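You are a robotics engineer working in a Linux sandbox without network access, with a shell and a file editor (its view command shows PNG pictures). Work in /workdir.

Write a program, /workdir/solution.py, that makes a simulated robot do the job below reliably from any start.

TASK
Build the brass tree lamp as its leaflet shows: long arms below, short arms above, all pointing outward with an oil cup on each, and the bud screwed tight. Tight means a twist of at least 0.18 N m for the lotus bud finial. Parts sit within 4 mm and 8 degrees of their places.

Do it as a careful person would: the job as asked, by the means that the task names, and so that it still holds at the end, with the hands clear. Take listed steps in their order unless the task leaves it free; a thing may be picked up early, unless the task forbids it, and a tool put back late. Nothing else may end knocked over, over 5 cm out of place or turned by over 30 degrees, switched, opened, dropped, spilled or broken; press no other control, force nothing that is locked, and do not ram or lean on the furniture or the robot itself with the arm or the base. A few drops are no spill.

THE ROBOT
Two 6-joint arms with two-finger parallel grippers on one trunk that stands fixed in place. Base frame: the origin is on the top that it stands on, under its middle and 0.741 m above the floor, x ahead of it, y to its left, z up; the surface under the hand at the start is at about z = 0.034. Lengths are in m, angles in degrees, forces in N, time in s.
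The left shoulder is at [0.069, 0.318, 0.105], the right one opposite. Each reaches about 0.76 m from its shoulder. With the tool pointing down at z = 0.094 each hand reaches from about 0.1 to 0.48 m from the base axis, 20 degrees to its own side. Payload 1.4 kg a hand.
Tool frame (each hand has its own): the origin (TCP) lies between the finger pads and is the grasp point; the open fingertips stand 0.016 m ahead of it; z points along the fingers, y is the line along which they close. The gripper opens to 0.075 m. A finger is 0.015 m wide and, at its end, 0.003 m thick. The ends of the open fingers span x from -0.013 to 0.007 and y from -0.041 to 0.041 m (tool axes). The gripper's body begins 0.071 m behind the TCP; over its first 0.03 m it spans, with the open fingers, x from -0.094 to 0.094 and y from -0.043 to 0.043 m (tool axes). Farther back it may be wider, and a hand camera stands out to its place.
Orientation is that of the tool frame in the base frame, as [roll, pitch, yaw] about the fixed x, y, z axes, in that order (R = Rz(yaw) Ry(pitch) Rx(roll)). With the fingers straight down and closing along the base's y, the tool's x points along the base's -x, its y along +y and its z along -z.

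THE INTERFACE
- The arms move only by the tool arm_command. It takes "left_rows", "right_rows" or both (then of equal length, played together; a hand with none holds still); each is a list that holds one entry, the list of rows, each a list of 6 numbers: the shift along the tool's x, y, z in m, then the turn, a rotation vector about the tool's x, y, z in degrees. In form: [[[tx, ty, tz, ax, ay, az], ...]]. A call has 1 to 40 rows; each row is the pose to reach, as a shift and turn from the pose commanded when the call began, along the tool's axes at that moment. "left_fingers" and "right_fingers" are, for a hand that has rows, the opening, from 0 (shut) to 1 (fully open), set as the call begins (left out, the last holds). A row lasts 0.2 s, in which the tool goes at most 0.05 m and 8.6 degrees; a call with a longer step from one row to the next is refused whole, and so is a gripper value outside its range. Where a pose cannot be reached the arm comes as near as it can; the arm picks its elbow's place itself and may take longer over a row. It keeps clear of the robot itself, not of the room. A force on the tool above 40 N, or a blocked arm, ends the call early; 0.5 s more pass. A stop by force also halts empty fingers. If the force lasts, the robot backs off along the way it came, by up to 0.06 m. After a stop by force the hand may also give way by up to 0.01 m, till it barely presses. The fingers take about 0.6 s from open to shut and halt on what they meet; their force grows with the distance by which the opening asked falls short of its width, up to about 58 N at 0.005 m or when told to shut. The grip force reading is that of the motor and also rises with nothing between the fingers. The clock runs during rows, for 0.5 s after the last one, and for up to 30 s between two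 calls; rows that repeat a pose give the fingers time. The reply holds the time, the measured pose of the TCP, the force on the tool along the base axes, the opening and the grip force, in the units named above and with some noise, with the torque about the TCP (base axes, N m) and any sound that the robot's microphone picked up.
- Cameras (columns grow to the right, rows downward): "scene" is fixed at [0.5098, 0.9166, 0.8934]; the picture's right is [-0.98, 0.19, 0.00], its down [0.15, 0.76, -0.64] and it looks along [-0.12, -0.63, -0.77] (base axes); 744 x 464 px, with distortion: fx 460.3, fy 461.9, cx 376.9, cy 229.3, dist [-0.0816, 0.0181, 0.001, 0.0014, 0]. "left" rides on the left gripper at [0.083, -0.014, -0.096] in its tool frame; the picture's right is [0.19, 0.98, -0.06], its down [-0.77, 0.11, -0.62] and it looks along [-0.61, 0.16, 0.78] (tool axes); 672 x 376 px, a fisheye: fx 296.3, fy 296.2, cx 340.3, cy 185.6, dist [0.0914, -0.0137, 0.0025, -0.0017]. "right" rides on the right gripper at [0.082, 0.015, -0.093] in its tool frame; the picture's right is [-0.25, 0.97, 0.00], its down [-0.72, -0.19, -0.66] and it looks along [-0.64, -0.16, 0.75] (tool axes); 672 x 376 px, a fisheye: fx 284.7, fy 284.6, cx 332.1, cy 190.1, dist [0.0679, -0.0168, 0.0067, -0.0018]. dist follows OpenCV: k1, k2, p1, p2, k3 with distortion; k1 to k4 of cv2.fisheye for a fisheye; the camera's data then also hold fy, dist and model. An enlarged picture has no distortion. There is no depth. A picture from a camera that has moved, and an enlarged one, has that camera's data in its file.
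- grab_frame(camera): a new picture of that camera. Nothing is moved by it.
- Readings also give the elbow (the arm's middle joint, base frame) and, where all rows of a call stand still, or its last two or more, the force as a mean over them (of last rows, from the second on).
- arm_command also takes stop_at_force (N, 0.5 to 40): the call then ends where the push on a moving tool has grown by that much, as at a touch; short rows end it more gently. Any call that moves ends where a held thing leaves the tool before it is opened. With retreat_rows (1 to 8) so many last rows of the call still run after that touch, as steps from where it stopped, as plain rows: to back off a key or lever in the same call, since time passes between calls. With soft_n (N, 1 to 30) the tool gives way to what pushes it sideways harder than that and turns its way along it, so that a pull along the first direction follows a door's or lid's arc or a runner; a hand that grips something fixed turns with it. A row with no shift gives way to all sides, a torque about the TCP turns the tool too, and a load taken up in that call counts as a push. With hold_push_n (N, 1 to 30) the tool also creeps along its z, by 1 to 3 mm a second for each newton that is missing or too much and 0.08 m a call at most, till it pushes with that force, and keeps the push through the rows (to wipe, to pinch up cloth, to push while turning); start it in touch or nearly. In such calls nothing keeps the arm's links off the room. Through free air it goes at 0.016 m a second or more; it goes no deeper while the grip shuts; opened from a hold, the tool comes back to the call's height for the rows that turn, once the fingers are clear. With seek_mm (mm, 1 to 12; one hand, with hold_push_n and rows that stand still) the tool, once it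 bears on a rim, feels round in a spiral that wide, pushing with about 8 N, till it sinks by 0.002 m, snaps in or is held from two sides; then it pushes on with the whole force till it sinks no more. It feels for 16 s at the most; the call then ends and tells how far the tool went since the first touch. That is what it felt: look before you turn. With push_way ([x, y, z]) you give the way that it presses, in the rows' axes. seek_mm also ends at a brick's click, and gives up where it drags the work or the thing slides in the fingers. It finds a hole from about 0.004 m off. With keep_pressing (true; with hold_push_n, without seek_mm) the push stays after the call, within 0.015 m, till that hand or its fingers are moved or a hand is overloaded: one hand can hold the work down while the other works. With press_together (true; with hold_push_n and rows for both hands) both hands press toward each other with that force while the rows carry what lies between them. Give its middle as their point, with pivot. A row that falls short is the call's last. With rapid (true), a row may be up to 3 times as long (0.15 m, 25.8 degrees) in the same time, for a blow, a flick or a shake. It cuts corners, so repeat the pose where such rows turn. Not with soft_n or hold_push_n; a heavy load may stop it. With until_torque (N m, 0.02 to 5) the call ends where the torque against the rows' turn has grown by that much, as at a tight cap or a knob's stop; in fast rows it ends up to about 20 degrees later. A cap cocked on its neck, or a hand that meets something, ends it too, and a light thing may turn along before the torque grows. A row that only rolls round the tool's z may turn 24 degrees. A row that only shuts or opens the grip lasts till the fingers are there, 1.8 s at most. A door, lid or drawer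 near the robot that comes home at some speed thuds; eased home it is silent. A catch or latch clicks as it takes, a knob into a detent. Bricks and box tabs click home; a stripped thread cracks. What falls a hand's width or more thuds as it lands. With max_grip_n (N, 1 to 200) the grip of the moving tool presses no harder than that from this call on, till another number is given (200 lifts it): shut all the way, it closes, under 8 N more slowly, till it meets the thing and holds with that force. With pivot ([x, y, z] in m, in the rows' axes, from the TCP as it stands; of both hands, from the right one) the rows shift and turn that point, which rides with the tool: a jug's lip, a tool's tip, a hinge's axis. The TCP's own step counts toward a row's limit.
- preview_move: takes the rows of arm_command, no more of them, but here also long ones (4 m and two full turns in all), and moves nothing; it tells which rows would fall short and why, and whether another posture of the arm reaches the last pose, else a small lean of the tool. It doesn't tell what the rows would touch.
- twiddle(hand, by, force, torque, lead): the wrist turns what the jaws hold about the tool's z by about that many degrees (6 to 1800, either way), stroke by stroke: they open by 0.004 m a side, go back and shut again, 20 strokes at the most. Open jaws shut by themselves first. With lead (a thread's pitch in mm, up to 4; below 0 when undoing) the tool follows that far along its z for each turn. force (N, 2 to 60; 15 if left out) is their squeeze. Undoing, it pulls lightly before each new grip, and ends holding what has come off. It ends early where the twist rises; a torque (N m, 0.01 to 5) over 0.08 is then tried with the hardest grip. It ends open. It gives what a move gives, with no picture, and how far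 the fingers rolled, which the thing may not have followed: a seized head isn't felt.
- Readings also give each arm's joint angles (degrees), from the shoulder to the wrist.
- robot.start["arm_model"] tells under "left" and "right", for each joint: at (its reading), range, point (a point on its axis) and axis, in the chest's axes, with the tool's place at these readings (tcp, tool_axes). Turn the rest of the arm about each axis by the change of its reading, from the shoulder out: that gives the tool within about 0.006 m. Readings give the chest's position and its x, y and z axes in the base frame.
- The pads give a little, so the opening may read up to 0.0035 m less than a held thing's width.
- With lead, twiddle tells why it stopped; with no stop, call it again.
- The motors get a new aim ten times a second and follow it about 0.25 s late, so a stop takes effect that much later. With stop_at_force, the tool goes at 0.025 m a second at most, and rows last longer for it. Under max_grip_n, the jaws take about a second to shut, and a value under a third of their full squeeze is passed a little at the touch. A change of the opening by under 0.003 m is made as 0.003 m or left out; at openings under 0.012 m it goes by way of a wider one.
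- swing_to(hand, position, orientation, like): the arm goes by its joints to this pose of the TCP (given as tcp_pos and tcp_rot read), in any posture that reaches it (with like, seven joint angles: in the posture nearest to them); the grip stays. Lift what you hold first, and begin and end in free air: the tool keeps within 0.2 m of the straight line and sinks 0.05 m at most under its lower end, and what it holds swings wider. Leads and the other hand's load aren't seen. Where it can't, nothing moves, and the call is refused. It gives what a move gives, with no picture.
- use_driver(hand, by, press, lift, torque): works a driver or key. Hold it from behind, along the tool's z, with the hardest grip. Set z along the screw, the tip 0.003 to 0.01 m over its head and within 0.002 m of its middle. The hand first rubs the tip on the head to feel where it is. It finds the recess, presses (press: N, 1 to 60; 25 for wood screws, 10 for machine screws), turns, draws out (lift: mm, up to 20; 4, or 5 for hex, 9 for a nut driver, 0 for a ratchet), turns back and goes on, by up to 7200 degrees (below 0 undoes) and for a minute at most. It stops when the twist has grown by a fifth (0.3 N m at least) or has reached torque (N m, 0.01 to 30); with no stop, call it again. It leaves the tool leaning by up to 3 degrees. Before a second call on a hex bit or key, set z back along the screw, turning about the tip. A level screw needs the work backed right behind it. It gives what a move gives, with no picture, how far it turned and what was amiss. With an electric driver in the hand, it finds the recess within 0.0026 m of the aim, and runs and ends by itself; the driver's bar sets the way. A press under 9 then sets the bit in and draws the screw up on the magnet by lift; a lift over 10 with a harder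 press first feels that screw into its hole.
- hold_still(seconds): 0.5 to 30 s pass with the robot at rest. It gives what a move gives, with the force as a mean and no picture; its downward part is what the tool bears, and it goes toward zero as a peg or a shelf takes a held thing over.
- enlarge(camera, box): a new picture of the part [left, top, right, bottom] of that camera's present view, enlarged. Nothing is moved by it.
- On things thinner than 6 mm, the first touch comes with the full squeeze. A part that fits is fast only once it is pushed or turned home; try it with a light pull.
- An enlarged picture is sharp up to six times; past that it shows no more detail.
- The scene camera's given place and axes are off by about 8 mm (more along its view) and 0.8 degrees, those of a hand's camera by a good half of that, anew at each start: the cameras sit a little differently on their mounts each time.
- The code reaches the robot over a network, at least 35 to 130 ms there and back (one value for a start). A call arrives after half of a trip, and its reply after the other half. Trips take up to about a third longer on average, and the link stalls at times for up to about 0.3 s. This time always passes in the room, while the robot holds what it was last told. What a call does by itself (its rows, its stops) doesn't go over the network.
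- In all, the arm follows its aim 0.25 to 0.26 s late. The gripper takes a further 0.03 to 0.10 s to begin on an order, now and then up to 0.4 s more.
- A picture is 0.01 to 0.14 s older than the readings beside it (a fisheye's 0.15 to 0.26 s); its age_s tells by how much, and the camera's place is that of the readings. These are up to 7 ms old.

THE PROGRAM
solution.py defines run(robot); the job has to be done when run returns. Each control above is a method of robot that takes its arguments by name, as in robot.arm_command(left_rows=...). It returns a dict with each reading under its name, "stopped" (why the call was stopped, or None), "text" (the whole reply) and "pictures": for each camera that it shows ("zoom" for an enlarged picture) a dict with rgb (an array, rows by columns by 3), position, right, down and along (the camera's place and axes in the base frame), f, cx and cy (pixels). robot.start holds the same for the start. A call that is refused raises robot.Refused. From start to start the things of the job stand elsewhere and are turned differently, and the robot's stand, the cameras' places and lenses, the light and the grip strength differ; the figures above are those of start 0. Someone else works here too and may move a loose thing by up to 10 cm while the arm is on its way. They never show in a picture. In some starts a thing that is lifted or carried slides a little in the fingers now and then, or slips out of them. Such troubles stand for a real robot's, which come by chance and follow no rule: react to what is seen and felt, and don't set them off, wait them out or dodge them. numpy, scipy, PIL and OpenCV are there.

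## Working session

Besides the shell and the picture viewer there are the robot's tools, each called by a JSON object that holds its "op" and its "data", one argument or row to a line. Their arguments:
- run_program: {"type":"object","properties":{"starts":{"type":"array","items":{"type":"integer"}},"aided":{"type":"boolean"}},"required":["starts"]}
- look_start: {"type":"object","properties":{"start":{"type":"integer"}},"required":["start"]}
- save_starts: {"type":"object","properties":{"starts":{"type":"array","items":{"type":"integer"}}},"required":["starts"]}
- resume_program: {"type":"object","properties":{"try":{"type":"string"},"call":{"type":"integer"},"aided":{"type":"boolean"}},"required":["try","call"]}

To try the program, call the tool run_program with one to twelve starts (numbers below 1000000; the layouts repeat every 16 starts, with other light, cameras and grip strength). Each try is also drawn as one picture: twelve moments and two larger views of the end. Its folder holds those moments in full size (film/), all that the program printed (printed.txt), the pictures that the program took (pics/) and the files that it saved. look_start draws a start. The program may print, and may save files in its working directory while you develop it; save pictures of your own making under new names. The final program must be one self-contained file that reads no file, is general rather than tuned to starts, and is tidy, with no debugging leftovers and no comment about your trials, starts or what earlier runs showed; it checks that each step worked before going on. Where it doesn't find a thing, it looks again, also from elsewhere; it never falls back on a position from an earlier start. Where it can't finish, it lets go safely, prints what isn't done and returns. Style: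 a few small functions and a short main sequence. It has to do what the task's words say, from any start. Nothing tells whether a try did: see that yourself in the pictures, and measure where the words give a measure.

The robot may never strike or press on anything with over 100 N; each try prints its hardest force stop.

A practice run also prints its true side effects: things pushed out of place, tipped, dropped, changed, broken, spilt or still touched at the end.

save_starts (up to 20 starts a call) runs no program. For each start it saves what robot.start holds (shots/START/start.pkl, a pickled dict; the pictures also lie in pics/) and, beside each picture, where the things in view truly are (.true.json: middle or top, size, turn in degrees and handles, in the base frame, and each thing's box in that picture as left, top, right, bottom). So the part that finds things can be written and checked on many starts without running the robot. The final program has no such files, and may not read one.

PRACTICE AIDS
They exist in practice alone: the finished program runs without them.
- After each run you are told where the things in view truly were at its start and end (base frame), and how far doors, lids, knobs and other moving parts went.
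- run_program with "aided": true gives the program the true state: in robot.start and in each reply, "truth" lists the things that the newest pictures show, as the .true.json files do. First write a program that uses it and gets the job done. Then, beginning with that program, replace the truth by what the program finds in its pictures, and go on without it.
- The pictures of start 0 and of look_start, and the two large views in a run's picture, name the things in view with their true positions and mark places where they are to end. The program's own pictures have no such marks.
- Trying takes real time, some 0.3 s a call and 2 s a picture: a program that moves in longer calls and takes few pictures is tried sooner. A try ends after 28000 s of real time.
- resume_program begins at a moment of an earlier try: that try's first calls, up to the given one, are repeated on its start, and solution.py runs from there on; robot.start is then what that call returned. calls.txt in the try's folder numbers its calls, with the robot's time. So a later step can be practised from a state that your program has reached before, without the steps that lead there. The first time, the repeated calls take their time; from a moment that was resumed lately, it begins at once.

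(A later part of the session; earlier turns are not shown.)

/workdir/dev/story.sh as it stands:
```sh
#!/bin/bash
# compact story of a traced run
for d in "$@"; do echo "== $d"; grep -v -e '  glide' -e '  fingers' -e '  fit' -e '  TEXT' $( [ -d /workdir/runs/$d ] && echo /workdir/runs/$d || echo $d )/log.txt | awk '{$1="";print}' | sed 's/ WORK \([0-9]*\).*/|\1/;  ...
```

{"op": "run_program", "data": {
  "starts": [49,52,55,70,74]
}}

```text
start 49: the program ran to its end; ended at 2698 s after 1390 calls; force stops 0; side effects: none; picture: runs/042_start49/film.png
truly, at the start (base frame, m): lamp foot middle [0.275, 0.335, 0.087], turned 165.0 degrees; large cross middle [0.419, -0.138, 0.003], turned 129.0 degrees; long lamp arm middle [0.748, 0.281, 0.024], turned 141.0 degrees; oil cup middle [0.349, 0.08, 0.008], turned -71.0 degrees; long lamp arm middle [0.575, 0.242, 0.0], turned -51.0 degrees; oil cup middle [0.496, 0.142, 0.008], turned -143.0 degrees; long lamp arm middle [0.616, 0.109, 0.0], turned 138.0 degrees; oil cup middle [0.576, 0.51, 0.008], turned -122.0 degrees; long lamp arm middle [0.456, 0.044, 0.0], turned 150.0 degrees; small cross middle [0.218, 0.129, 0.003], turned -152.0 degrees; short lamp arm middle [0.359, 0.143, 0.0], turned 0.0 degrees; oil cup middle [0.406, 0.471, 0.008], turned -159.0 degrees; short lamp arm middle [0.228, -0.003, 0.0], turned 79.0 degrees; oil cup middle [0.097, -0.051, 0.008], turned 2.0 degrees; short lamp arm middle [0.301, -0.211, 0.0], turned 119.0 degrees; oil cup middle [0.152, -0.135, 0.008], turned 149.0 degrees
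truly, at the end (base frame, m): lamp foot middle [0.345, 0.242, 0.087], turned 138.0 degrees; large cross middle [0.345, 0.242, 0.072], turned -129.0 degrees; long lamp arm middle [0.399, 0.199, 0.092], turned -39.0 degrees; oil cup middle [0.274, 0.153, 0.126], turned -28.0 degrees; long lamp arm middle [0.388, 0.296, 0.092], turned 51.0 degrees; oil cup middle [0.34, 0.317, 0.213], turned -178.0 degrees; long lamp arm middle [0.291, 0.285, 0.092], turned 141.0 degrees; oil cup middle [0.415, 0.33, 0.126], turned -171.0 degrees; long lamp arm middle [0.301, 0.188, 0.092], turned -129.0 degrees; oil cup middle [0.35, 0.166, 0.213], turned 56.0 degrees; small cross middle [0.345, 0.241, 0.157], turned 3.0 degrees; short lamp arm middle [0.348, 0.192, 0.178], turned -87.0 degrees; oil cup middle [0.257, 0.313, 0.126], turned 179.0 degrees; short lamp arm middle [0.342, 0.29, 0.178], turned 93.0 degrees; oil cup middle [0.42, 0.246, 0.213], turned 138.0 degrees; short lamp arm middle [0.394, 0.244, 0.178], turned 3.0 degrees
Setback: the short arm slipped from the fingers
Setback: the cup is not where it should be
The lamp is built, and the bud bore 0.38 N m.

start 52: the program ran to its end; ended at 2263 s after 1123 calls; force stops 0; side effects: none; picture: runs/042_start52/film.png
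truly, at the start (base frame, m): lamp foot middle [0.304, 0.093, 0.089], turned -100.0 degrees; large cross middle [0.324, -0.034, 0.002], turned -67.0 degrees; long lamp arm middle [0.338, 0.197, -0.001], turned -169.0 degrees; oil cup middle [0.214, 0.495, 0.007], turned 126.0 degrees; long lamp arm middle [0.207, 0.177, -0.001], turned -73.0 degrees; oil cup middle [0.113, 0.061, 0.007], turned -30.0 degrees; long lamp arm middle [0.529, 0.215, -0.001], turned 11.0 degrees; oil cup middle [0.563, 0.289, 0.007], turned -138.0 degrees; long lamp arm middle [0.205, 0.348, -0.001], turned 12.0 degrees; oil cup middle [0.219, 0.39, 0.007], turned 13.0 degrees; small cross middle [0.5, 0.5, 0.002], turned 10.0 degrees; short lamp arm middle [0.404, -0.334, -0.001], turned 123.0 degrees; oil cup middle [0.508, 0.06, 0.007], turned 9.0 degrees; short lamp arm middle [0.443, -0.125, 0.028], turned 3.0 degrees; oil cup middle [0.278, -0.23, 0.007], turned -9.0 degrees; short lamp arm middle [0.306, -0.117, -0.001], turned 1.0 degrees
truly, at the end (base frame, m): lamp foot middle [0.303, 0.096, 0.089], turned -99.0 degrees; large cross middle [0.303, 0.096, 0.073], turned 173.0 degrees; long lamp arm middle [0.232, 0.104, 0.094], turned 173.0 degrees; oil cup middle [0.367, 0.14, 0.219], turned 89.0 degrees; long lamp arm middle [0.295, 0.025, 0.094], turned -97.0 degrees; long lamp arm middle [0.374, 0.087, 0.094], turned -7.0 degrees; oil cup middle [0.257, 0.158, 0.219], turned 165.0 degrees; long lamp arm middle [0.312, 0.167, 0.094], turned 83.0 degrees; oil cup middle [0.35, 0.033, 0.219], turned -110.0 degrees; small cross middle [0.304, 0.095, 0.161], turned -54.0 degrees; short lamp arm middle [0.333, 0.055, 0.183], turned -54.0 degrees; oil cup middle [0.318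, 0.212, 0.13], turned 41.0 degrees; short lamp arm middle [0.345, 0.125, 0.183], turned 36.0 degrees; oil cup middle [0.29, -0.021, 0.13], turned 4.0 degrees; oil cup middle [0.187, 0.11, 0.13], turned 57.0 degrees; oil cup middle [0.419, 0.082, 0.13], turned 66.0 degrees
Setback: the fingers missed the bud
The lamp is built, and the bud bore 0.38 N m.

start 55: the program ran to its end; ended at 3059 s after 1519 calls; force stops 0; side effects: none; picture: runs/042_start55/film.png
truly, at the start (base frame, m): lamp foot middle [0.4, 0.206, 0.079], turned -50.0 degrees; large cross middle [0.455, 0.542, 0.002], turned 82.0 degrees; long lamp arm middle [0.742, 0.258, -0.001], turned 120.0 degrees; oil cup middle [0.375, 0.391, 0.006], turned -96.0 degrees; long lamp arm middle [0.678, 0.515, -0.001], turned -136.0 degrees; long lamp arm middle [0.346, 0.574, -0.001], turned 143.0 degrees; oil cup middle [0.605, 0.147, 0.006], turned -61.0 degrees; long lamp arm middle [0.558, 0.255, -0.001], turned 163.0 degrees; oil cup middle [0.325, 0.352, 0.006], turned 19.0 degrees; small cross middle [0.488, 0.385, 0.002], turned 104.0 degrees; short lamp arm middle [0.462, -0.035, -0.001], turned 56.0 degrees; oil cup middle [0.222, 0.354, 0.006], turned 118.0 degrees; short lamp arm middle [0.195, -0.123, -0.001], turned -43.0 degrees; oil cup middle [0.222, 0.092, 0.006], turned 108.0 degrees; short lamp arm middle [0.353, -0.203, -0.001], turned 131.0 degrees; oil cup middle [0.268, 0.226, 0.006], turned -21.0 degrees
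truly, at the end (base frame, m): lamp foot middle [0.403, 0.211, 0.079], turned -51.0 degrees; large cross middle [0.403, 0.211, 0.065], turned -49.0 degrees; long lamp arm middle [0.451, 0.252, 0.084], turned 41.0 degrees; oil cup middle [0.335, 0.29, 0.115], turned -47.0 degrees; long lamp arm middle [0.354, 0.169, 0.083], turned -139.0 degrees; oil cup middle [0.333, 0.218, 0.195], turned 150.0 degrees; long lamp arm middle [0.444, 0.163, 0.084], turned -49.0 degrees; oil cup middle [0.482, 0.279, 0.116], turned -75.0 degrees; long lamp arm middle [0.361, 0.259, 0.083], turned 131.0 degrees; oil cup middle [0.41, 0.28, 0.195], turned 64.0 degrees; small cross middle [0.403, 0.211, 0.144], turned 84.0 degrees; short lamp arm middle [0.358, 0.215, 0.163], turned 174.0 degrees; oil cup middle [0.472, 0.203, 0.195], turned 15.0 degrees; short lamp arm middle [0.448, 0.206, 0.163], turned -6.0 degrees; oil cup middle [0.323, 0.143, 0.115], turned 83.0 degrees; oil cup middle [0.396, 0.142, 0.195], turned -74.0 degrees
Setback: the large cross slipped from the fingers
Setback: the large cross has moved
Setback: the large cross has moved
Setback: the large cross has moved
Setback: the long arm slipped from the fingers
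Setback: the short arm slipped from the fingers
Setback: the short arm does not slide on
Setback: no grip brings the short arm to its place
The lamp is built, and the bud bore 0.35 N m.

start 70: the simulator could not run this start; take another

start 74: the program ran to its end; ended at 2534 s after 1218 calls; force stops 0; side effects: none; picture: runs/042_start74/film.png
truly, at the start (base frame, m): lamp foot middle [0.411, -0.083, 0.085], turned 39.0 degrees; large cross middle [0.532, -0.149, 0.003], turned -84.0 degrees; long lamp arm middle [0.188, 0.267, -0.001], turned -48.0 degrees; oil cup middle [-0.002, -0.111, 0.008], turned 41.0 degrees; long lamp arm middle [0.365, 0.234, -0.001], turned -63.0 degrees; oil cup middle [0.243, -0.018, 0.008], turned -128.0 degrees; long lamp arm middle [0.163, -0.177, -0.001], turned -173.0 degrees; oil cup middle [0.097, 0.025, 0.008], turned -125.0 degrees; long lamp arm middle [0.48, 0.084, -0.001], turned -20.0 degrees; oil cup middle [0.171, 0.03, 0.008], turned 140.0 degrees; small cross middle [0.285, -0.322, 0.003], turned -118.0 degrees; short lamp arm middle [0.227, -0.262, -0.001], turned 62.0 degrees; oil cup middle [0.353, -0.286, 0.008], turned -109.0 degrees; short lamp arm middle [0.682, -0.249, -0.001], turned 169.0 degrees; oil cup middle [0.593, -0.511, 0.008], turned 94.0 degrees; short lamp arm middle [0.435, -0.331, -0.001], turned 48.0 degrees
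truly, at the end (base frame, m): lamp foot middle [0.413, -0.087, 0.085], turned 39.0 degrees; large cross middle [0.413, -0.087, 0.069], turned -54.0 degrees; long lamp arm middle [0.359, -0.127, 0.089], turned -144.0 degrees; oil cup middle [0.407, -0.16, 0.206], turned -20.0 degrees; long lamp arm middle [0.453, -0.141, 0.089], turned -54.0 degrees; oil cup middle [0.419, -0.015, 0.206], turned -127.0 degrees; long lamp arm middle [0.373, -0.033, 0.089], turned 126.0 degrees; oil cup middle [0.486, -0.094, 0.206], turned 91.0 degrees; long lamp arm middle [0.467, -0.048, 0.089], turned 36.0 degrees; oil cup middle [0.502, -0.023, 0.122], turned 85.0 degrees; small cross middle [0.413, -0.087, 0.152], turned 175.0 degrees; short lamp arm middle [0.365, -0.083, 0.172], turned 175.0 degrees; oil cup middle [0.325, -0.153, 0.122], turned -98.0 degrees; short lamp arm middle [0.417, -0.04, 0.172], turned 85.0 degrees; oil cup middle [0.479, -0.176, 0.122], turned 151.0 degrees; short lamp arm middle [0.46, -0.092, 0.172], turned -5.0 degrees
Setback: the left arm was stopped: out of reach
The lamp is built, and the bud bore 0.34 N m.
```

```bash
cd /workdir; ls runs | tail -5; ls runs/042_start70 2>/dev/null | head; free -m | head -2; df -h . | tail -1; dev/story.sh 042_start49 042_start52 042_start55 042_start74; grep -h TEXT runs/042*/log.txt | sed 's/^ *[0-9]* *TEXT //; s/\] \[.*//; s/[0-9.]\+/N/g' | cut -c1-150 | sort | uniq -c | sort -rn | head; grep -h WORK runs/042*/log.txt | awk '{print $NF}' | sort -n | uniq | tail -3; python3 -c "
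import cv2;print(cv2.imread('runs/042_start49/film.png').shape)"
```

```text
041_start58
042_start49
042_start52
042_start55
042_start74
               total        used        free      shared  buff/cache   available
Mem:            3984         402        2717          13        1132        3582
/dev/vda        252G   24G   58G  29% /
== 042_start49
|1,first_look,shelve foot,drag foot L |2,review_lamp,look_about,shelve foot,drag foot L |3,review_lamp,look_about,shelve foot,drag foot L |4,review_lamp,look_about,shelve spacer,pick spacer L,put_down L |5,shelve SA,pick SA L,!!SA slipped from the fingers |6,look_about,pick LX R,ho,insL |7,pick LA R,insR |8,pick LA L,insL |9,pick LA L,ho,insR |10,pick LA L,ho,insR |11,pick cup R,insR |12,pick cup L,insL |13,pick cup L,insL |14,pick cup L,insL |15,pick spacer L,insL |16,pick SX L,ho,insR |17,pick SA R,ho,ho,insR |18,pick SA R,ho,insL |19,pick SA R,ho,insL |20,pick SA R,ho,insL |21,pick cup L,insL |22,pick cup L,insL |23,pick cup R,ho,ho,insR |24,pick cup L,!!cup is not where it should be |25,look_about,pick cup L,insL |26,pick bud L,insL |27,screw_down |28,review_lamp,look_about,
== 042_start52
|1,first_look,pick LX L,insL |2,pick LA L,insL |3,pick LA R,insR |4,pick LA L,ho,insR |5,pick LA L,ho,ho,insL |6,pick cup L,insL |7,pick cup R,insR |8,pick cup L,insL |9,pick cup L,insL |10,pick spacer L,insL |11,pick SX L,insL |12,pick SA R,insR |13,pick SA L,insL |14,pick SA R,insR |15,pick SA R,ho,insL |16,pick cup R,insR |17,pick cup L,insL |18,pick cup L,insL |19,pick cup L,insL |20,pick bud R,ho,!!fingers missed the bud |21,ho,insL |22,screw_down |23,review_lamp,look_about,
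== 042_start55
|1,first_look,shelve LA,drag LA L |2,look_about,shelve LA,drag LA L |3,look_about,shelve SA,pick SA L,put_down L |4,shelve LA,pick LA L,put_down L |5,shelve LA,drag LA L |6,look_about,shelve LA,drag LA L |7,look_about,pick LX L,!!LX slipped from the fingers |8,look_about,pick LX L,!!LX has moved |9,pick LX L,!!LX has moved |10,pick LX L,!!LX has moved |11,pick LX L,ho,ho,insL |12,pick LA L,ho,insR |13,pick LA L,!!LA slipped from the fingers |14,look_about,pick LA L,ho,insR |15,pick LA L,ho,insR |16,pick LA L,ho,ho,insL |17,pick cup R,insR |18,pick cup L,insL |19,pick cup R,insR |20,pick cup L,insL |21,pick spacer L,insL |22,pick SX L,insL |23,pick SA L,insL |24,pick SA R,!!SA slipped from the fingers |25,look_about,pick SA L,ho,insR |26,pick SA R,ho,insL,!!SA does not slide on |27,insL |28,pick SA R,ho,ho,ho,ho,!!no grip brings the SA to its place |29,ho,insL |30,pick cup L,insL |31,pick cup L,insL |32,pick cup L,insL |33,pick cup R,insR |34,pick bud L,insL |35,screw_down |36,review_lamp,look_about,
== 042_start74
|1,first_look,shelve SA,drag SA R |2,look_about,shelve SA,pick SA R,put_down R |3,pick LX R,insR |4,pick LA L,ho,insR |5,pick LA L,insL |6,pick LA R,insR |7,pick LA L,ho,insR |8,pick cup R,insR |9,pick cup R,insR |10,pick cup L,insL |11,pick cup R,insR |12,pick spacer L,insL |13,pick SX R,insR |14,pick SA R,ho,insL |15,pick SA R,ho,insL |16,pick SA R,ho,insL |17,pick SA R,ho,ho,!!L arm was stopped: out of reach |18,ho,insR |19,pick cup R,insR |20,pick cup L,insL |21,pick cup R,insR |22,pick cup R,insR |23,pick bud R,insR |24,screw_down |25,review_lamp,look_about,inspect cup,inspect cup,inspect SA,
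      3 ['stopped in row N (left hand): the torque grew by the amount asked; the commanded pose is now the measured one'
      3 ['stopped in row N (left hand): the held thing left the tool; the commanded pose is now the measured one'
      1 ['stopped in row N (right hand): the torque grew by the amount asked; the commanded pose is now the measured one'
      1 ['stopped in row N (right hand): the held thing left the tool; the commanded pose is now the measured one'
      1 ['left hand out of reach, approached as far as the arm can: row N (row N: the arm would meet the other arm; short by N m and N degrees)'
604
665
766
(1000, 1280, 3)
```

View /workdir/runs/042_start49/film.png

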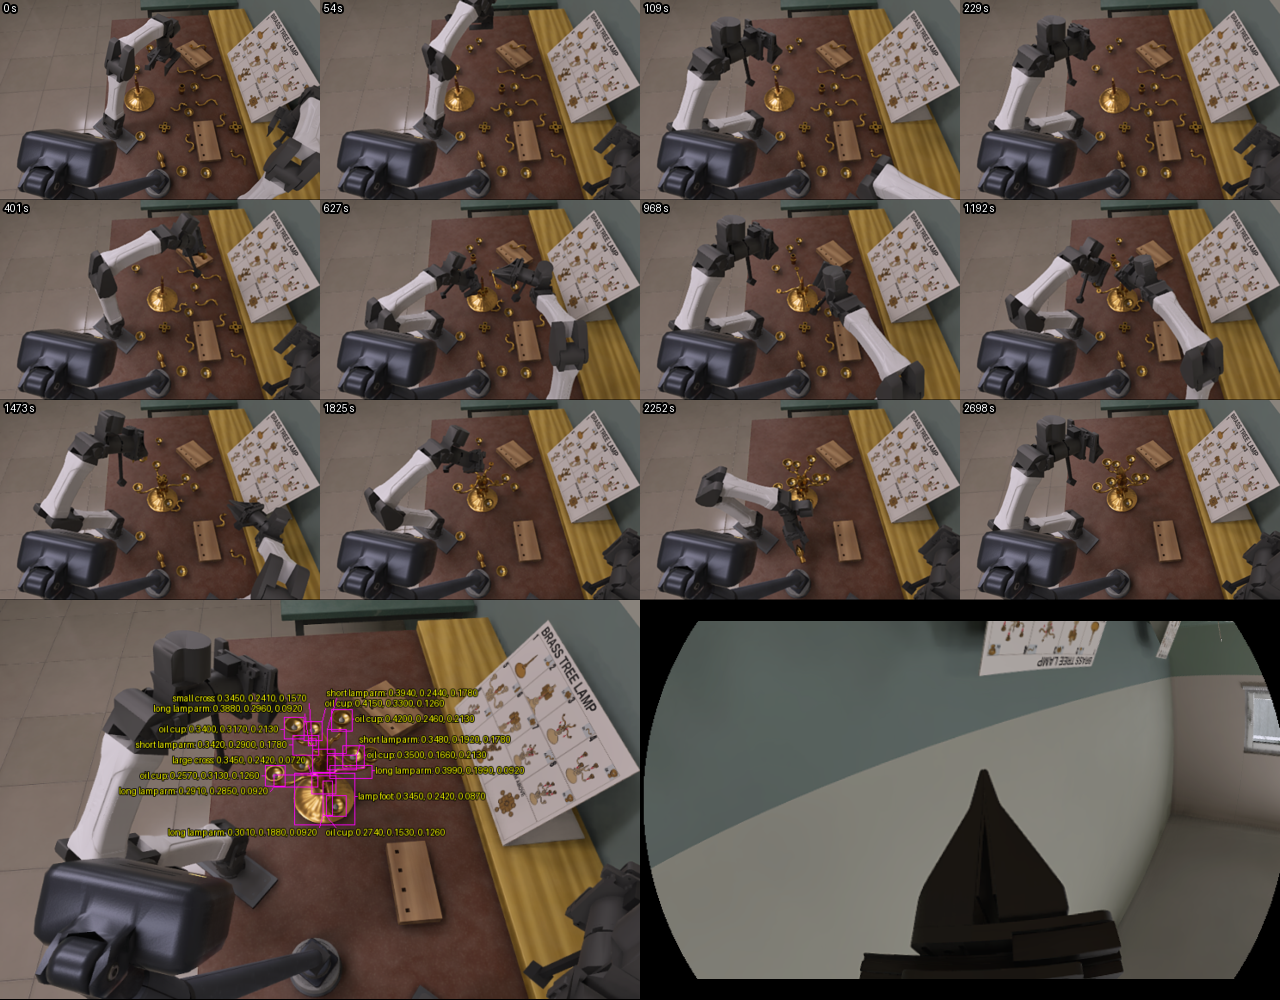

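```bash
cd /workdir; sed -n '/WORK 7 /,/hand_over/p' runs/042_start55/log.txt | grep -v "glide settle" | cut -c1-135; echo ...; sed -n '/WORK 20 /,/insert/p' runs/042_start52/log.txt | grep -v "glide settle"| cut -c1-135
```

```text
 726 WORK 7 t 491.1 cpu 188 MB 665
 726 look_about
 761   fit15 large block q0.96 [-0.2  2.5 -0. ] [0. 0. 0.]
 766 pick large cross left
 769     fingers left 28.0 -> 28.0 0.2 F [0.5 0.  0.7]
 773   fit16 large cross q0.93 [ 0.5  0.5 -1.5] [-2.  -0.2 -0.5]
 777     glide pick [ 0.2 -0.3 -0. ] [-0.1 -0.1 -0.1] z12.1 F [-0.4  0.5  1.3] T [ 0.01 -0.01  0.  ]
 778   fit17 large cross q0.88 [ 1.  -1.2  0.2] [-0.2  0.  -0.1]
 780     fingers left 0.0 -> 15.2 57.8 F [-0.6  0.5  0.3]
 783 SETBACK the large cross slipped from the fingers
 783     TEXT ['stopped in row 9 (left hand): the held thing left the tool; the commanded pose is now the measured one'] [40.4, 19.5, 6
 783 WORK 8 t 541.0 cpu 195 MB 665
 783 look_about
 827 pick large cross left
 832     fingers left 64.0 -> 64.3 0.2 F [ 0.5 -0.2  0.9]
 837   fit18 large cross q0.91 [-1.4  2.1 -0.2] [-1.   1.   0.1]
 843     glide pick [-1.5  3.4  6.8] [ 1.6  1.  -0.1] z17.0 F [-1.2 -1.7  3.9] T [-0.06  0.1   0.02]
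 844   fit19 large cross q0.84 [ 0.1 -1.6 -0.7] [-1.4  0.3  0.1]
 844 SETBACK the large cross has moved
 846     fingers left 64.0 -> 64.3 0.1 F [-1.  -1.2  4.3]
 850     glide let_go [ 0.5 -0.2  0.5] [ 0.  -0.2  0. ] z88.4 F [1.5 0.2 0.5] T [ 0.   -0.02 -0.01]
 850 WORK 9 t 596.9 cpu 205 MB 665
 852 pick large cross left
 854     fingers left 64.0 -> 64.3 0.1 F [ 1.1  0.9 -0.2]
 856   fit20 large cross q0.91 [-0.3  0.2  0.7] [ 0.3  0.2 -0.1]
 863     glide pick [-2.5  2.9  7.9] [ 2.   1.6 -0.4] z18.3 F [-0.8 -1.8  6.1] T [-0.08  0.18  0.05]
 865   fit21 large cross q0.90 [ 1.1  2.5 -1.4] [-0.6 -0.3 -5.2]
 865 SETBACK the large cross has moved
 866     fingers left 64.0 -> 64.3 0.7 F [ 0.  -2.1  6. ]
 870     glide let_go [-0.6  0.2  0.3] [-0.2  0.1  0. ] z89.5 F [-0.5 -0.2  0.1] T [-0.01  0.01  0.02]
 870 WORK 10 t 612.9 cpu 207 MB 665
 872 pick large cross left
 873     fingers left 64.0 -> 64.3 0.0 F [-0.7 -0.8 -1.1]
 877   fit22 large cross q0.89 [-0.2  0.1  1.5] [ 0.1  0.1 -0.1]
 889     glide pick [-2.   4.1  6.5] [ 2.1  0.8 -0.2] z17.9 F [ 2.4 -1.3  7.6] T [-0.12  0.23  0.07]
 890   fit23 large cross q0.90 [ 1.8  1.5 -1.2] [ 0.3  0.  -2.5]
 890 SETBACK the large cross has moved
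 892     fingers left 64.0 -> 64.3 0.2 F [ 2.  -1.1  8.1]
 896     glide let_go [ 0.3  0.4 -0.2] [ 0.1  0.1 -0. ] z90.7 F [-0.9  0.6 -0.1] T [-0.01  0.01 -0.06]
 896 WORK 11 t 637.6 cpu 210 MB 665
 898 pick large cross left
 899     fingers left 28.0 -> 28.3 0.0 F [-1.   0.   0.4]
 904   fit24 large cross q0.90 [1.1 0.5 0.8] [-0.4  0.4 -0.2]
 911     glide pick [ 0.8 -0.   0.6] [-0.1 -0.1 -0.2] z14.2 F [-1.2 -1.6  0.9] T [-0.01  0.02 -0.05]
 913   fit25 large cross q0.90 [ 0.6 -0.6  0.2] [ 0.  -0.1 -0.3]
 914     fingers left 0.0 -> 15.5 58.3 F [ 0.4 -0.3  0.6]
 921     glide pick [0.5 0.9 0.3] [-0.1 -0.  -0. ] z84.5 F [-0.9 -1.4 -2.4] T [ 0.    0.   -0.01]
 923   fit26 large cross q0.96 [-0.2  0.3 -0.1] [0.3 0.1 0.3]
 923 hand_over large cross left
...
2650 WORK 20 t 1664.8 cpu 383 MB 560
2653 pick bud right
2658     fingers right 34.0 -> 34.0 0.0 F [1.  0.  0.1]
2661   fit175 bud q0.72 [-1.1 -0.5 -0. ] [ 0.  -0.   0.3]
2671     glide pick [0.2 0.3 1.1] [ 0.2 -0.   0.2] z12.0 F [-1.6 -0.2 -0.6] T [ 0.    0.01 -0.05]
2672   fit176 bud q0.34 [-0.9  0.8 -0.4] [0.1 0.  0.4]
2672   fit177 bud q0.32 [-1.3  1.3 -0.5] [ 0.  -0.   0.7]
2672   fit178 bud q0.32 [-1.2  1.1 -0.5] [0.  0.1 0.7]
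2672   fit179 bud q0.34 [ 2.9  2.5 -1.3] [-0.8 -0.2 -4.5]
2672   fit180 bud q0.26 [-1.3  2.3 -1.3] [-0.4  0.3  0.7]
2672   fit181 bud q0.43 [-0.9  0.8 -0.7] [-0.3  0.7  0.4]
2673     fingers right 0.0 -> 20.7 55.6 F [0.6 0.9 0.3]
2678     glide pick [-1.8 -1.  -1.4] [-0.6  0.5 -0.1] z80.5 F [ 1.1  0.4 -1.3] T [0.02 0.02 0.04]
2679   fit182 bud q0.24 [-0.   1.  -0.5] [1.1 0.8 0.2]
2679   fit183 bud q0.39 [ 0.9  3.3 -1.6] [ 1.4 -4.8  0.2]
2679   fit184 bud q0.28 [-1.6  1.9  6.1] [9.  4.8 2. ]
2679   fit185 bud q0.33 [ 2.7  3.4 -5.1] [-3.9 -0.7 -2.8]
2679   fit186 bud q0.34 [0.4 2.9 2.7] [ 5.   5.2 -0.2]
2679   fit187 bud q0.46 [  9.2   0.8 -16.2] [-17.  -12.4  -8.2]
2679 hand_over bud right
2682     fingers left 34.0 -> 33.7 0.1 F [-0.5 -0.4 -0.8]
2693   fit188 bud q0.34 [-5.5 -5.1 -3.1] [1.5 0.8 1.5]
2693   fit189 bud q0.63 [-17.1  -7.8   4.1] [ 7.6 -6.8 18.7]
2693   fit190 bud q0.37 [-16.6  -7.2   1. ] [-2.8 -8.7 18.9]
2693   fit191 bud q0.37 [-17.9  -7.4   3.5] [ 1.3 -6.7 21.1]
2693   fit192 bud q0.68 [-17.7  -7.7   4.4] [ 6.5  6.7 23. ]
2694   fit193 bud q0.47 [-16.3  -8.2   3.4] [ 6.2 -2.8 23.4]
2707     glide hand_over [0.5 0.1 0.3] [0.1 0.1 0. ] z262.4 F [ 1.2 -1.3  0.3] T [ 0.01  0.   -0.02]
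2713     fingers left 0.0 -> 29.6 55.5 F [-1.3 -1.  -0.9]
2715     fingers left 34.0 -> 34.3 0.0 F [-1.5  0.1 -0.1]
2715 SETBACK the fingers missed the bud
2719     glide hand_over [-0.  -0.9  0.6] [ 0.2  0.  -0.1] z297.4 F [-0.4  0.2 -1. ] T [ 0.01 -0.01 -0.01]
2719 WORK 21 t 1722.9 cpu 389 MB 560
2722 hand_over bud right
2727     fingers left 45.0 -> 45.6 0.2 F [-0.4  0.3 -0.1]
2750   fit194 bud q0.63 [-0.7  1.2 -0.4] [ 1.5  0.1 -0.4]
2750   fit195 bud q0.65 [-0.8  1.4 -0.4] [ 2.3  0.3 -0.9]
2750   fit196 bud q0.64 [-0.8  1.4 -0.4] [ 2.5  0.4 -1.1]
2750   fit197 bud q0.65 [-0.8  1.4 -0.4] [12.1  3.6 -8.5]
2751   fit198 bud q0.64 [-0.8  1.4 -0.4] [ 2.6  0.4 -1.1]
2751   fit199 bud q0.65 [-0.8  1.4 -0.4] [12.3  3.7 -8.5]
2763     glide hand_over [-0.1 -0.1 -0.6] [ 0.   0.1 -0.1] z336.9 F [ 0.6 -0.8  0.3] T [ 0.02  0.01 -0.01]
2764     fingers left 0.0 -> 33.3 55.8 F [-0.1 -1.6  1.1]
2767     fingers right 29.7 -> 30.3 0.1 F [ 0.1  0.5 -0.1]
2771     glide hand_over [-0.   0.2 -0.7] [ 0.   0.1 -0.1] z345.4 F [ 0.2 -0.5  0.4] T [-0.03 -0.01 -0.02]
2774   fit200 bud q0.75 [-0.1 -0.4 -3.2] [-3.6 -1.2  1.4]
2774 insert left bud
```

```bash
cd /workdir; sed -n '/WORK 26 /,/WORK 30 /p' runs/042_start55/log.txt | grep -v -e "glide settle" -e "glide hand_over" | cut -c1-150 | awk '/slide_on/{n++; if(n>6&&n<20)next} {print}'
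```

```text
2769 WORK 26 t 1956.2 cpu 446 MB 665
2773 pick short arm right
2779     fingers right 20.0 -> 20.0 0.1 F [0.8 1.5 1.6]
2784   fit142 short arm q0.82 [ 1.4 -0.5 -0.4] [-0.5  0.3 -0.8]
2791     glide pick [0.5 0.2 1.5] [-0.1 -0.   0.1] z9.8 F [-0.2  0.8  0.8] T [ 0.   -0.01  0.02]
2792   fit143 short arm q0.89 [ 0.2  0.2 -0.1] [-0.3  0.3 -0. ]
2793     fingers right 0.0 -> 6.5 58.2 F [0.1 0.  0.3]
2798     glide pick [0.4 0.3 0.4] [-0.1 -0.2  0.2] z80.1 F [-1.3 -1.2 -1.1] T [ 0.01 -0.05  0.  ]
2799   fit144 short arm q0.86 [-0.3  0.1  0.2] [-0.5  0.4  0.1]
2799 hand_over short arm right
2801     fingers left 20.0 -> 20.5 0.0 F [ 0.1 -0.2 -0.7]
2815   fit145 short arm q0.85 [-2.6 -0.4 -1.4] [0.1 0.2 0.1]
2827     fingers left 0.0 -> 7.0 57.9 F [-0.6  0.9  0.2]
2829     fingers right 15.5 -> 15.5 0.0 F [ 0.2 -0.5 -0.9]
2836   fit146 short arm q0.81 [1.9 0.6 0.8] [-0.6  0.6  1.3]
2836 insert left short arm
2855   fit147 short arm q0.70 [ 1.2  0.1 -0.1] [ 0.4  0.4 -0. ] small cross q0.82 [0.5 1.8 0.3] [ 0.3  0.  -0.1]
2855   fit148 short arm q0.70 [ 1.2  0.1 -0.1] [ 0.3  0.4 -0. ] small cross q0.83 [0.6 1.9 0.3] [0.5 0.1 0.1]
2856   fit149 short arm q0.69 [ 1.3  0.1 -0.1] [ 0.4  0.4 -0. ] small cross q0.81 [0.6 1.9 0.3] [ 0.5  0.  -0.1]
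2857   fit150 short arm q0.70 [ 1.4  0.1 -0.1] [ 0.4  0.4 -0. ] small cross q0.80 [0.6 1.9 0.3] [ 0.5  0.  -0.1]
2857   fit151 short arm q0.70 [ 1.3  0.1 -0.1] [ 0.3  0.4 -0. ] small cross q0.82 [0.6 1.9 0.3] [0.5 0.1 0. ]
2878     glide slide_on [0.6 0.6 2.4] [-0.1 -0.5  0.2] z198.9 F [-5.   1.2  4.6] T [ 0.02  0.12 -0.02]
2881     glide slide_on [1.7 0.1 7.3] [-0.2 -1.3  0.3] z197.9 F [-6.6  0.2  7.9] T [-0.01  0.13  0.02]
2891     glide slide_on [2.9 0.7 8.4] [-0.4 -1.9  0.3] z199.0 F [-5.   0.4  7.7] T [-0.01  0.09  0.04]
2899     glide slide_on [ 0.1  0.4 -0.6] [-0.1 -0.2  0.2] z201.4 F [-0.7 -0.7 -0.5] T [-0.02 -0.01 -0.02]
2910     glide slide_on [ 2.3 -1.   3.4] [-0.4 -1.   0.1] z194.1 F [ 1.8 -0.9  1.3] T [-0.03 -0.03 -0.02]
2921     glide slide_on [ 2.6 -0.   2.3] [-0.1 -0.9  0.3] z199.4 F [ 0.  -0.1 -0.5] T [-0.01 -0.07 -0.01]
3055     glide slide_on [0.6 0.3 5.4] [ 0.  -0.6  0.3] z190.0 F [-7.6  1.5  7.5] T [0.02 0.06 0.04]
3067     glide slide_on [0.8 0.5 4.7] [ 0.  -0.8  0.4] z189.4 F [-8.2  1.8  6.3] T [-0.01  0.    0.  ]
3079     glide slide_on [ 1.4 -1.5  2. ] [-0.4 -0.7  0. ] z194.4 F [ 1.1  0.4 -1.3] T [-0.03 -0.05  0.01]
3089     glide slide_on [ 2.4 -1.1  5.8] [-0.3 -1.1  0.3] z190.6 F [-7.2  0.9  5. ] T [-0.02 -0.04 -0.01]
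3099     glide slide_on [ 2.4 -0.7  1.5] [-0.1 -0.5 -0. ] z195.1 F [ 0.3 -0.3 -0.8] T [-0.02 -0.04 -0.02]
3109     glide slide_on [ 2.8 -0.3  6.5] [-0.2 -1.4  0.4] z191.2 F [-4.   0.5  4.4] T [ 0.   -0.05  0.03]
3119     glide slide_on [ 1.  -1.1  0.2] [-0.2 -0.1 -0.1] z194.3 F [ 2.1 -0.3 -1.9] T [ 0.04 -0.04 -0.04]
3130     glide slide_on [ 0.6 -0.7  5.8] [-0.2 -1.  -0. ] z190.5 F [-8.5  0.7  7.7] T [-0.02  0.   -0.01]
3141     glide slide_on [ 2.9 -0.9  2.9] [-0.5 -0.9  0.3] z196.4 F [ 0.8 -0.2 -0.6] T [ 0.   -0.06  0.02]
3150     glide slide_on [ 3.  -0.8  5.5] [-0.5 -1.4  0.4] z190.3 F [-2.7  0.4  2.3] T [ 0.01 -0.04  0.05]
3158     glide slide_on [1.5 0.1 0.9] [-0.1 -0.2  0.3] z194.1 F [-0.5 -0.6 -2. ] T [-0.03 -0.03  0.02]
3168     glide slide_on [1.7 1.  5.4] [-0.2 -1.1  0.4] z190.1 F [-5.7  1.   5.2] T [ 0.03 -0.04  0.06]
3179     glide slide_on [ 1.2 -1.6  1.2] [-0.3 -0.3 -0.2] z194.3 F [ 0.7 -0.6 -0.3] T [-0.04  0.   -0.06]
3190     glide slide_on [ 1.1 -1.7  5.3] [-0.5 -0.8 -0.3] z190.0 F [-8.1  0.6  6.8] T [-0.06  0.01 -0.05]
3200     glide slide_on [3.2 0.4 2.4] [-0.4 -0.8  0.3] z195.5 F [ 1.8 -0.2  0.9] T [ 0.   -0.04  0.02]
3209     glide slide_on [ 3.2 -0.9  4.3] [-0.3 -1.   0.1] z189.0 F [-1.4  1.4  0.5] T [ 0.   -0.06  0.01]
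3218     glide slide_on [ 0.1 -0.  -0.1] [-0.1 -0.1  0.1] z191.9 F [ 0.  -0.1  0.8] T [-0.01  0.02  0.01]
3229     glide slide_on [0.6 0.3 4. ] [-0.  -0.5  0.4] z188.7 F [-8.9  0.5  6.2] T [-0.01 -0.09  0.08]
3240     glide slide_on [ 2.  -2.8  2.2] [-0.8 -0.9 -0.3] z194.0 F [ 0.   0.5 -1.1] T [-0.07 -0.05  0.  ]
3250     glide slide_on [ 2.4 -1.6  3.9] [-0.9 -1.1 -0.2] z188.6 F [-1.6 -0.9 -0.2] T [-0.03 -0.05  0.  ]
3261     glide slide_on [2.7 0.8 1.3] [-0.1 -0.6  0.4] z192.9 F [-1.  -0.6 -0.6] T [ 0.01 -0.01 -0.02]
3271     glide slide_on [2.2 0.6 2.8] [ 0.1 -0.8  0.5] z187.5 F [-1.5  0.3 -0.7] T [ 0.03 -0.04  0.01]
3271 SETBACK the short arm does not slide on
3278     glide insert [0.8 0.  0.8] [-0.1 -0.1  0.1] z221.3 F [-0.1  0.1 -0.5] T [ 0.02 -0.01  0.01]
3278 WORK 27 t 2139.7 cpu 458 MB 665
3281 insert left short arm
3294   fit152 short arm q0.75 [-0.8 -0.1 -0.4] [0.6 3.4 0.2] small cross q0.82 [ 0.  -0.8  0.4] [0.  0.  0.5]
3298     glide line_up [-0.5  0.3 -0.9] [-0.1  0.1 -0. ] z214.0 F [-0.2 -0.1  0.3] T [0.01 0.02 0.  ]
3301   fit153 short arm q0.79 [ 0.2 -0.1 -0. ] [0. 0. 0.] small cross q0.79 [ 0.  -0.4  0. ] [-0.1  0.1 -0.1]
3315     glide slide_on [-0.5 -0.5 -0.2] [ 0.  -0.1 -0. ] z195.8 F [ 0.5 -0.1 -0.3] T [-0.02  0.    0.01]
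3318     glide slide_on [-0.1 -0.   0.2] [ 0.1 -0.1 -0. ] z190.3 F [-0.3 -0.2  0.4] T [-0.02  0.03  0.  ]
3322     glide slide_on [-0.4  0.4 -0.3] [ 0.1 -0.1  0.1] z184.0 F [ 1.   0.  -0.1] T [0.   0.03 0.  ]
3326     glide slide_on [-0.1 -0.2  1.2] [-0.  -0.3 -0. ] z179.5 F [0.6 0.6 1.2] T [-0.01  0.04  0.02]
3332   fit154 short arm q0.79 [-0.4 -0.   0.2] [-0.5 -0.5 -0.1] small cross q0.85 [ 0.1 -0.8 -0. ] [-1.1 -0.8 -0.6]
3336     fingers left 15.0 -> 15.0 0.1 F [ 0.7 -0.2 -0.8]
3339     glide let_go [1.  0.2 1.6] [-0.3 -0.5  0.1] z242.6 F [-1.4  0.6 -0.6] T [-0.02 -0.02 -0.02]
3342   fit155 short arm q0.85 [-0.6  2.  -0.8] [-1.1 -1.5 -0.1] small cross q0.85 [-0.1  1.9 -0.8] [-0.1 -0.4  0.8]
3342 WORK 28 t 2169.9 cpu 465 MB 665
3344 pick short arm right
3349     fingers right 32.0 -> 32.5 0.1 F [-0.3 -1.1 -0.6]
3351   fit156 short arm q0.88 [ 1.2  1.1 -0.2] [-0.1 -1.3  0. ]
3356     glide pick [-0.1 -0.6  0.7] [0.  0.  0.1] z13.8 F [-0.3 -0.9 -0.4] T [-0.01  0.    0.02]
3357   fit157 short arm q0.89 [ 0.1 -0.  -0.1] [ 0.2 -0.6 -0.3]
3358     fingers right 0.0 -> 18.7 58.0 F [-0.8 -0.4  0. ]
3363     glide pick [-0.3 -0.3 -0.1] [-0.1  0.1  0.1] z83.7 F [-0.5 -0.8 -1.1] T [ 0.04 -0.01 -0.01]
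3364   fit158 short arm q0.82 [-0.3 -0.2  0.2] [-0.3  0.  -0.7]
3364 hand_over short arm right
3366     fingers left 23.0 -> 23.0 0.1 F [0.1 0.8 0.3]
3384   fit159 short arm q0.87 [-3.5 -1.  -0.9] [-0.1 -0.   0.6]
3402     fingers left 0.0 -> 8.8 57.6 F [0.2 2.  0.3]
3404     fingers right 27.7 -> 27.8 0.1 F [ 0.1  0.3 -0.8]
3411   fit160 short arm q0.83 [-0.8 -1.8  2.4] [ 0.4 -3.8 -2.7]
3411 hand_over short arm left
3414     fingers right 32.0 -> 31.8 0.0 F [0.3 1.2 0.2]
3442   fit161 short arm q0.82 [ 1.7 -1.8  0.5] [-1.  -0.4  0. ]
3452     fingers right 0.0 -> 18.7 58.4 F [-0.4 -0.3  0.1]
3455     fingers left 17.8 -> 17.7 0.1 F [-0.2  0.5 -1.5]
3462   fit162 short arm q0.83 [-0.3  1.4  0.5] [-0.6  0.4  0.4]
3462 hand_over short arm right
3464     fingers left 23.0 -> 22.7 0.1 F [-0.7  0.7  0. ]
3474   fit163 short arm q0.88 [-0.3 -1.8  0.4] [ 0.2 -0.1  0.6]
3490     fingers left 0.0 -> 8.8 58.0 F [-0.1  0.4  0.2]
3493     fingers right 27.7 -> 27.8 0.1 F [-0.5  0.3 -1. ]
3500   fit164 short arm q0.86 [ 2.5  1.1 -1.1] [ 2.5 -3.5  1.5]
3500 hand_over short arm left
3502     fingers right 32.0 -> 31.8 0.1 F [-0.4 -0.4 -0.9]
3516   fit165 short arm q0.86 [ 1.3 -0.3  0.4] [0.3 0.2 0.4]
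3525     fingers right 0.0 -> 18.5 58.7 F [ 0.3 -0.6  0.2]
3528     fingers left 17.8 -> 17.7 0.1 F [-1.2  1.2  0.6]
3534   fit166 short arm q0.86 [-0.1  1.3  0.2] [ 0.7 -0.   0.4]
3534 SETBACK no grip brings the short arm to its place
3534 WORK 29 t 2310.5 cpu 475 MB 665
3536 hand_over short arm right
3539     fingers left 32.0 -> 31.8 0.0 F [-0.6  0.   0.5]
3559   fit167 short arm q0.82 [ 1.1 -0.5 -0.7] [ 0.  -0.   0.1]
3572     fingers left 0.0 -> 18.5 58.4 F [ 1.2 -0.1  0.9]
3575     fingers right 27.5 -> 27.5 0.0 F [-0.6 -1.1  0.2]
3581   fit168 short arm q0.85 [-0.7 -1.   0.3] [ 0.1 -0.1 -0.2]
3581 insert left short arm
3622   fit169 short arm q0.75 [ 0.6 -0.4  0.2] [0.2 0.8 0.4] small cross q0.79 [-0.5 -1.9  0.2] [-0.1  0.2  0. ]
3636     glide slide_on [-0.  -0.3 -0.3] [-0.2  0.1 -0. ] z203.0 F [-1.1  0.8  0.1] T [ 0.01 -0.02  0.01]
3640     glide slide_on [-0.2  0.   0.9] [-0.2  0.1  0.1] z198.3 F [0.6 1.4 0.6] T [0.   0.03 0.01]
3642     glide slide_on [-0.1 -0.2  0.8] [-0.2  0.1  0.1] z192.3 F [0.7 0.  0.1] T [0.04 0.02 0.02]
3647     glide slide_on [ 0.3 -1.1  1.6] [-0.2 -0.2 -0.1] z187.2 F [-0.3  1.2  1.6] T [-0.04  0.08 -0.02]
3656   fit170 short arm q0.79 [-0.   0.   0.1] [-0.2  0.1 -0. ] small cross q0.85 [-0.2 -0.8  0.1] [1.  1.2 0. ]
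3662     fingers left 26.5 -> 26.5 0.1 F [0.5 0.5 0.6]
3664     glide let_go [1.3 0.5 1.3] [-0.1 -0.3 -0.2] z250.5 F [-0.1  0.2  0.5] T [0.01 0.   0.02]
3667   fit171 short arm q0.86 [-0.5  0.3 -0.3] [-1.2  0.9 -0.5] small cross q0.81 [-0.4 -0.5  0.2] [-1.3 -0.4 -0.7]
3667 WORK 30 t 2390.6 cpu 492 MB 665
```

```bash
cd /workdir/dev; python3 fits.py 042_start52 175 176 182 194 200 && grep -n '"bud"' -B1 -A4 ../src/50_shapes.py; grep -h "fit.* bud q" ../runs/04[012]*/log.txt | awk '{for(i=1;i<=NF;i++) if($i=="bud") print substr($(i+1),2)}' | sort -n | awk '{a[NR]=$1} END{print NR, a[int(NR*.05)],a[int(NR*.25)],a[int(NR*.5)],a[int(NR*.9)]}'; python3 qstat.py 040 041 042 | grep bud
```

```text
138-                        [loft(8.5 * ROUND[::-1], [(1, 0), (1, 59)])]),
139:        "bud": Shape([loft(ROUND, [(10.3, 0), (10.4, 15), (8.4, 15.5), (7.4, 23.6), (10.5, 28),
140-                                   (15.1, 36), (15.5, 45.3), (11.7, 55.2), (4.8, 65.4), (1.4, 73.3)])],
141-                     [loft(ROUND[::-1], [(3, 0), (3, 10)])]),
142-        "large block": Shape([slab(180, 124, 24.0, 0.5)]),
143-        "small block": Shape([slab(180, 90, 24.0, 0.5)]),
244 0.37 0.71 0.76 0.84
hand_over ('bud',) bud 11 med 0.81 low ['0.65(52:195)', '0.68(52:192)', '0.74(50:172)']
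insert ('bud', 'small cross') bud 38 med 0.80 low ['0.7(46:201)', '0.7(46:213)', '0.71(44:153)']
insert ('bud', 'small cross') small cross 38 med 0.72 low ['0.54(44:147)', '0.54(47:232)', '0.56(46:201)']
pick ('bud',) bud 33 med 0.79 low ['0.43(52:181)', '0.46(52:187)', '0.69(50:167)']
screw_down ('bud',) bud 51 med 0.78 low ['0.68(46:222)', '0.71(46:229)', '0.73(57:169)']
```

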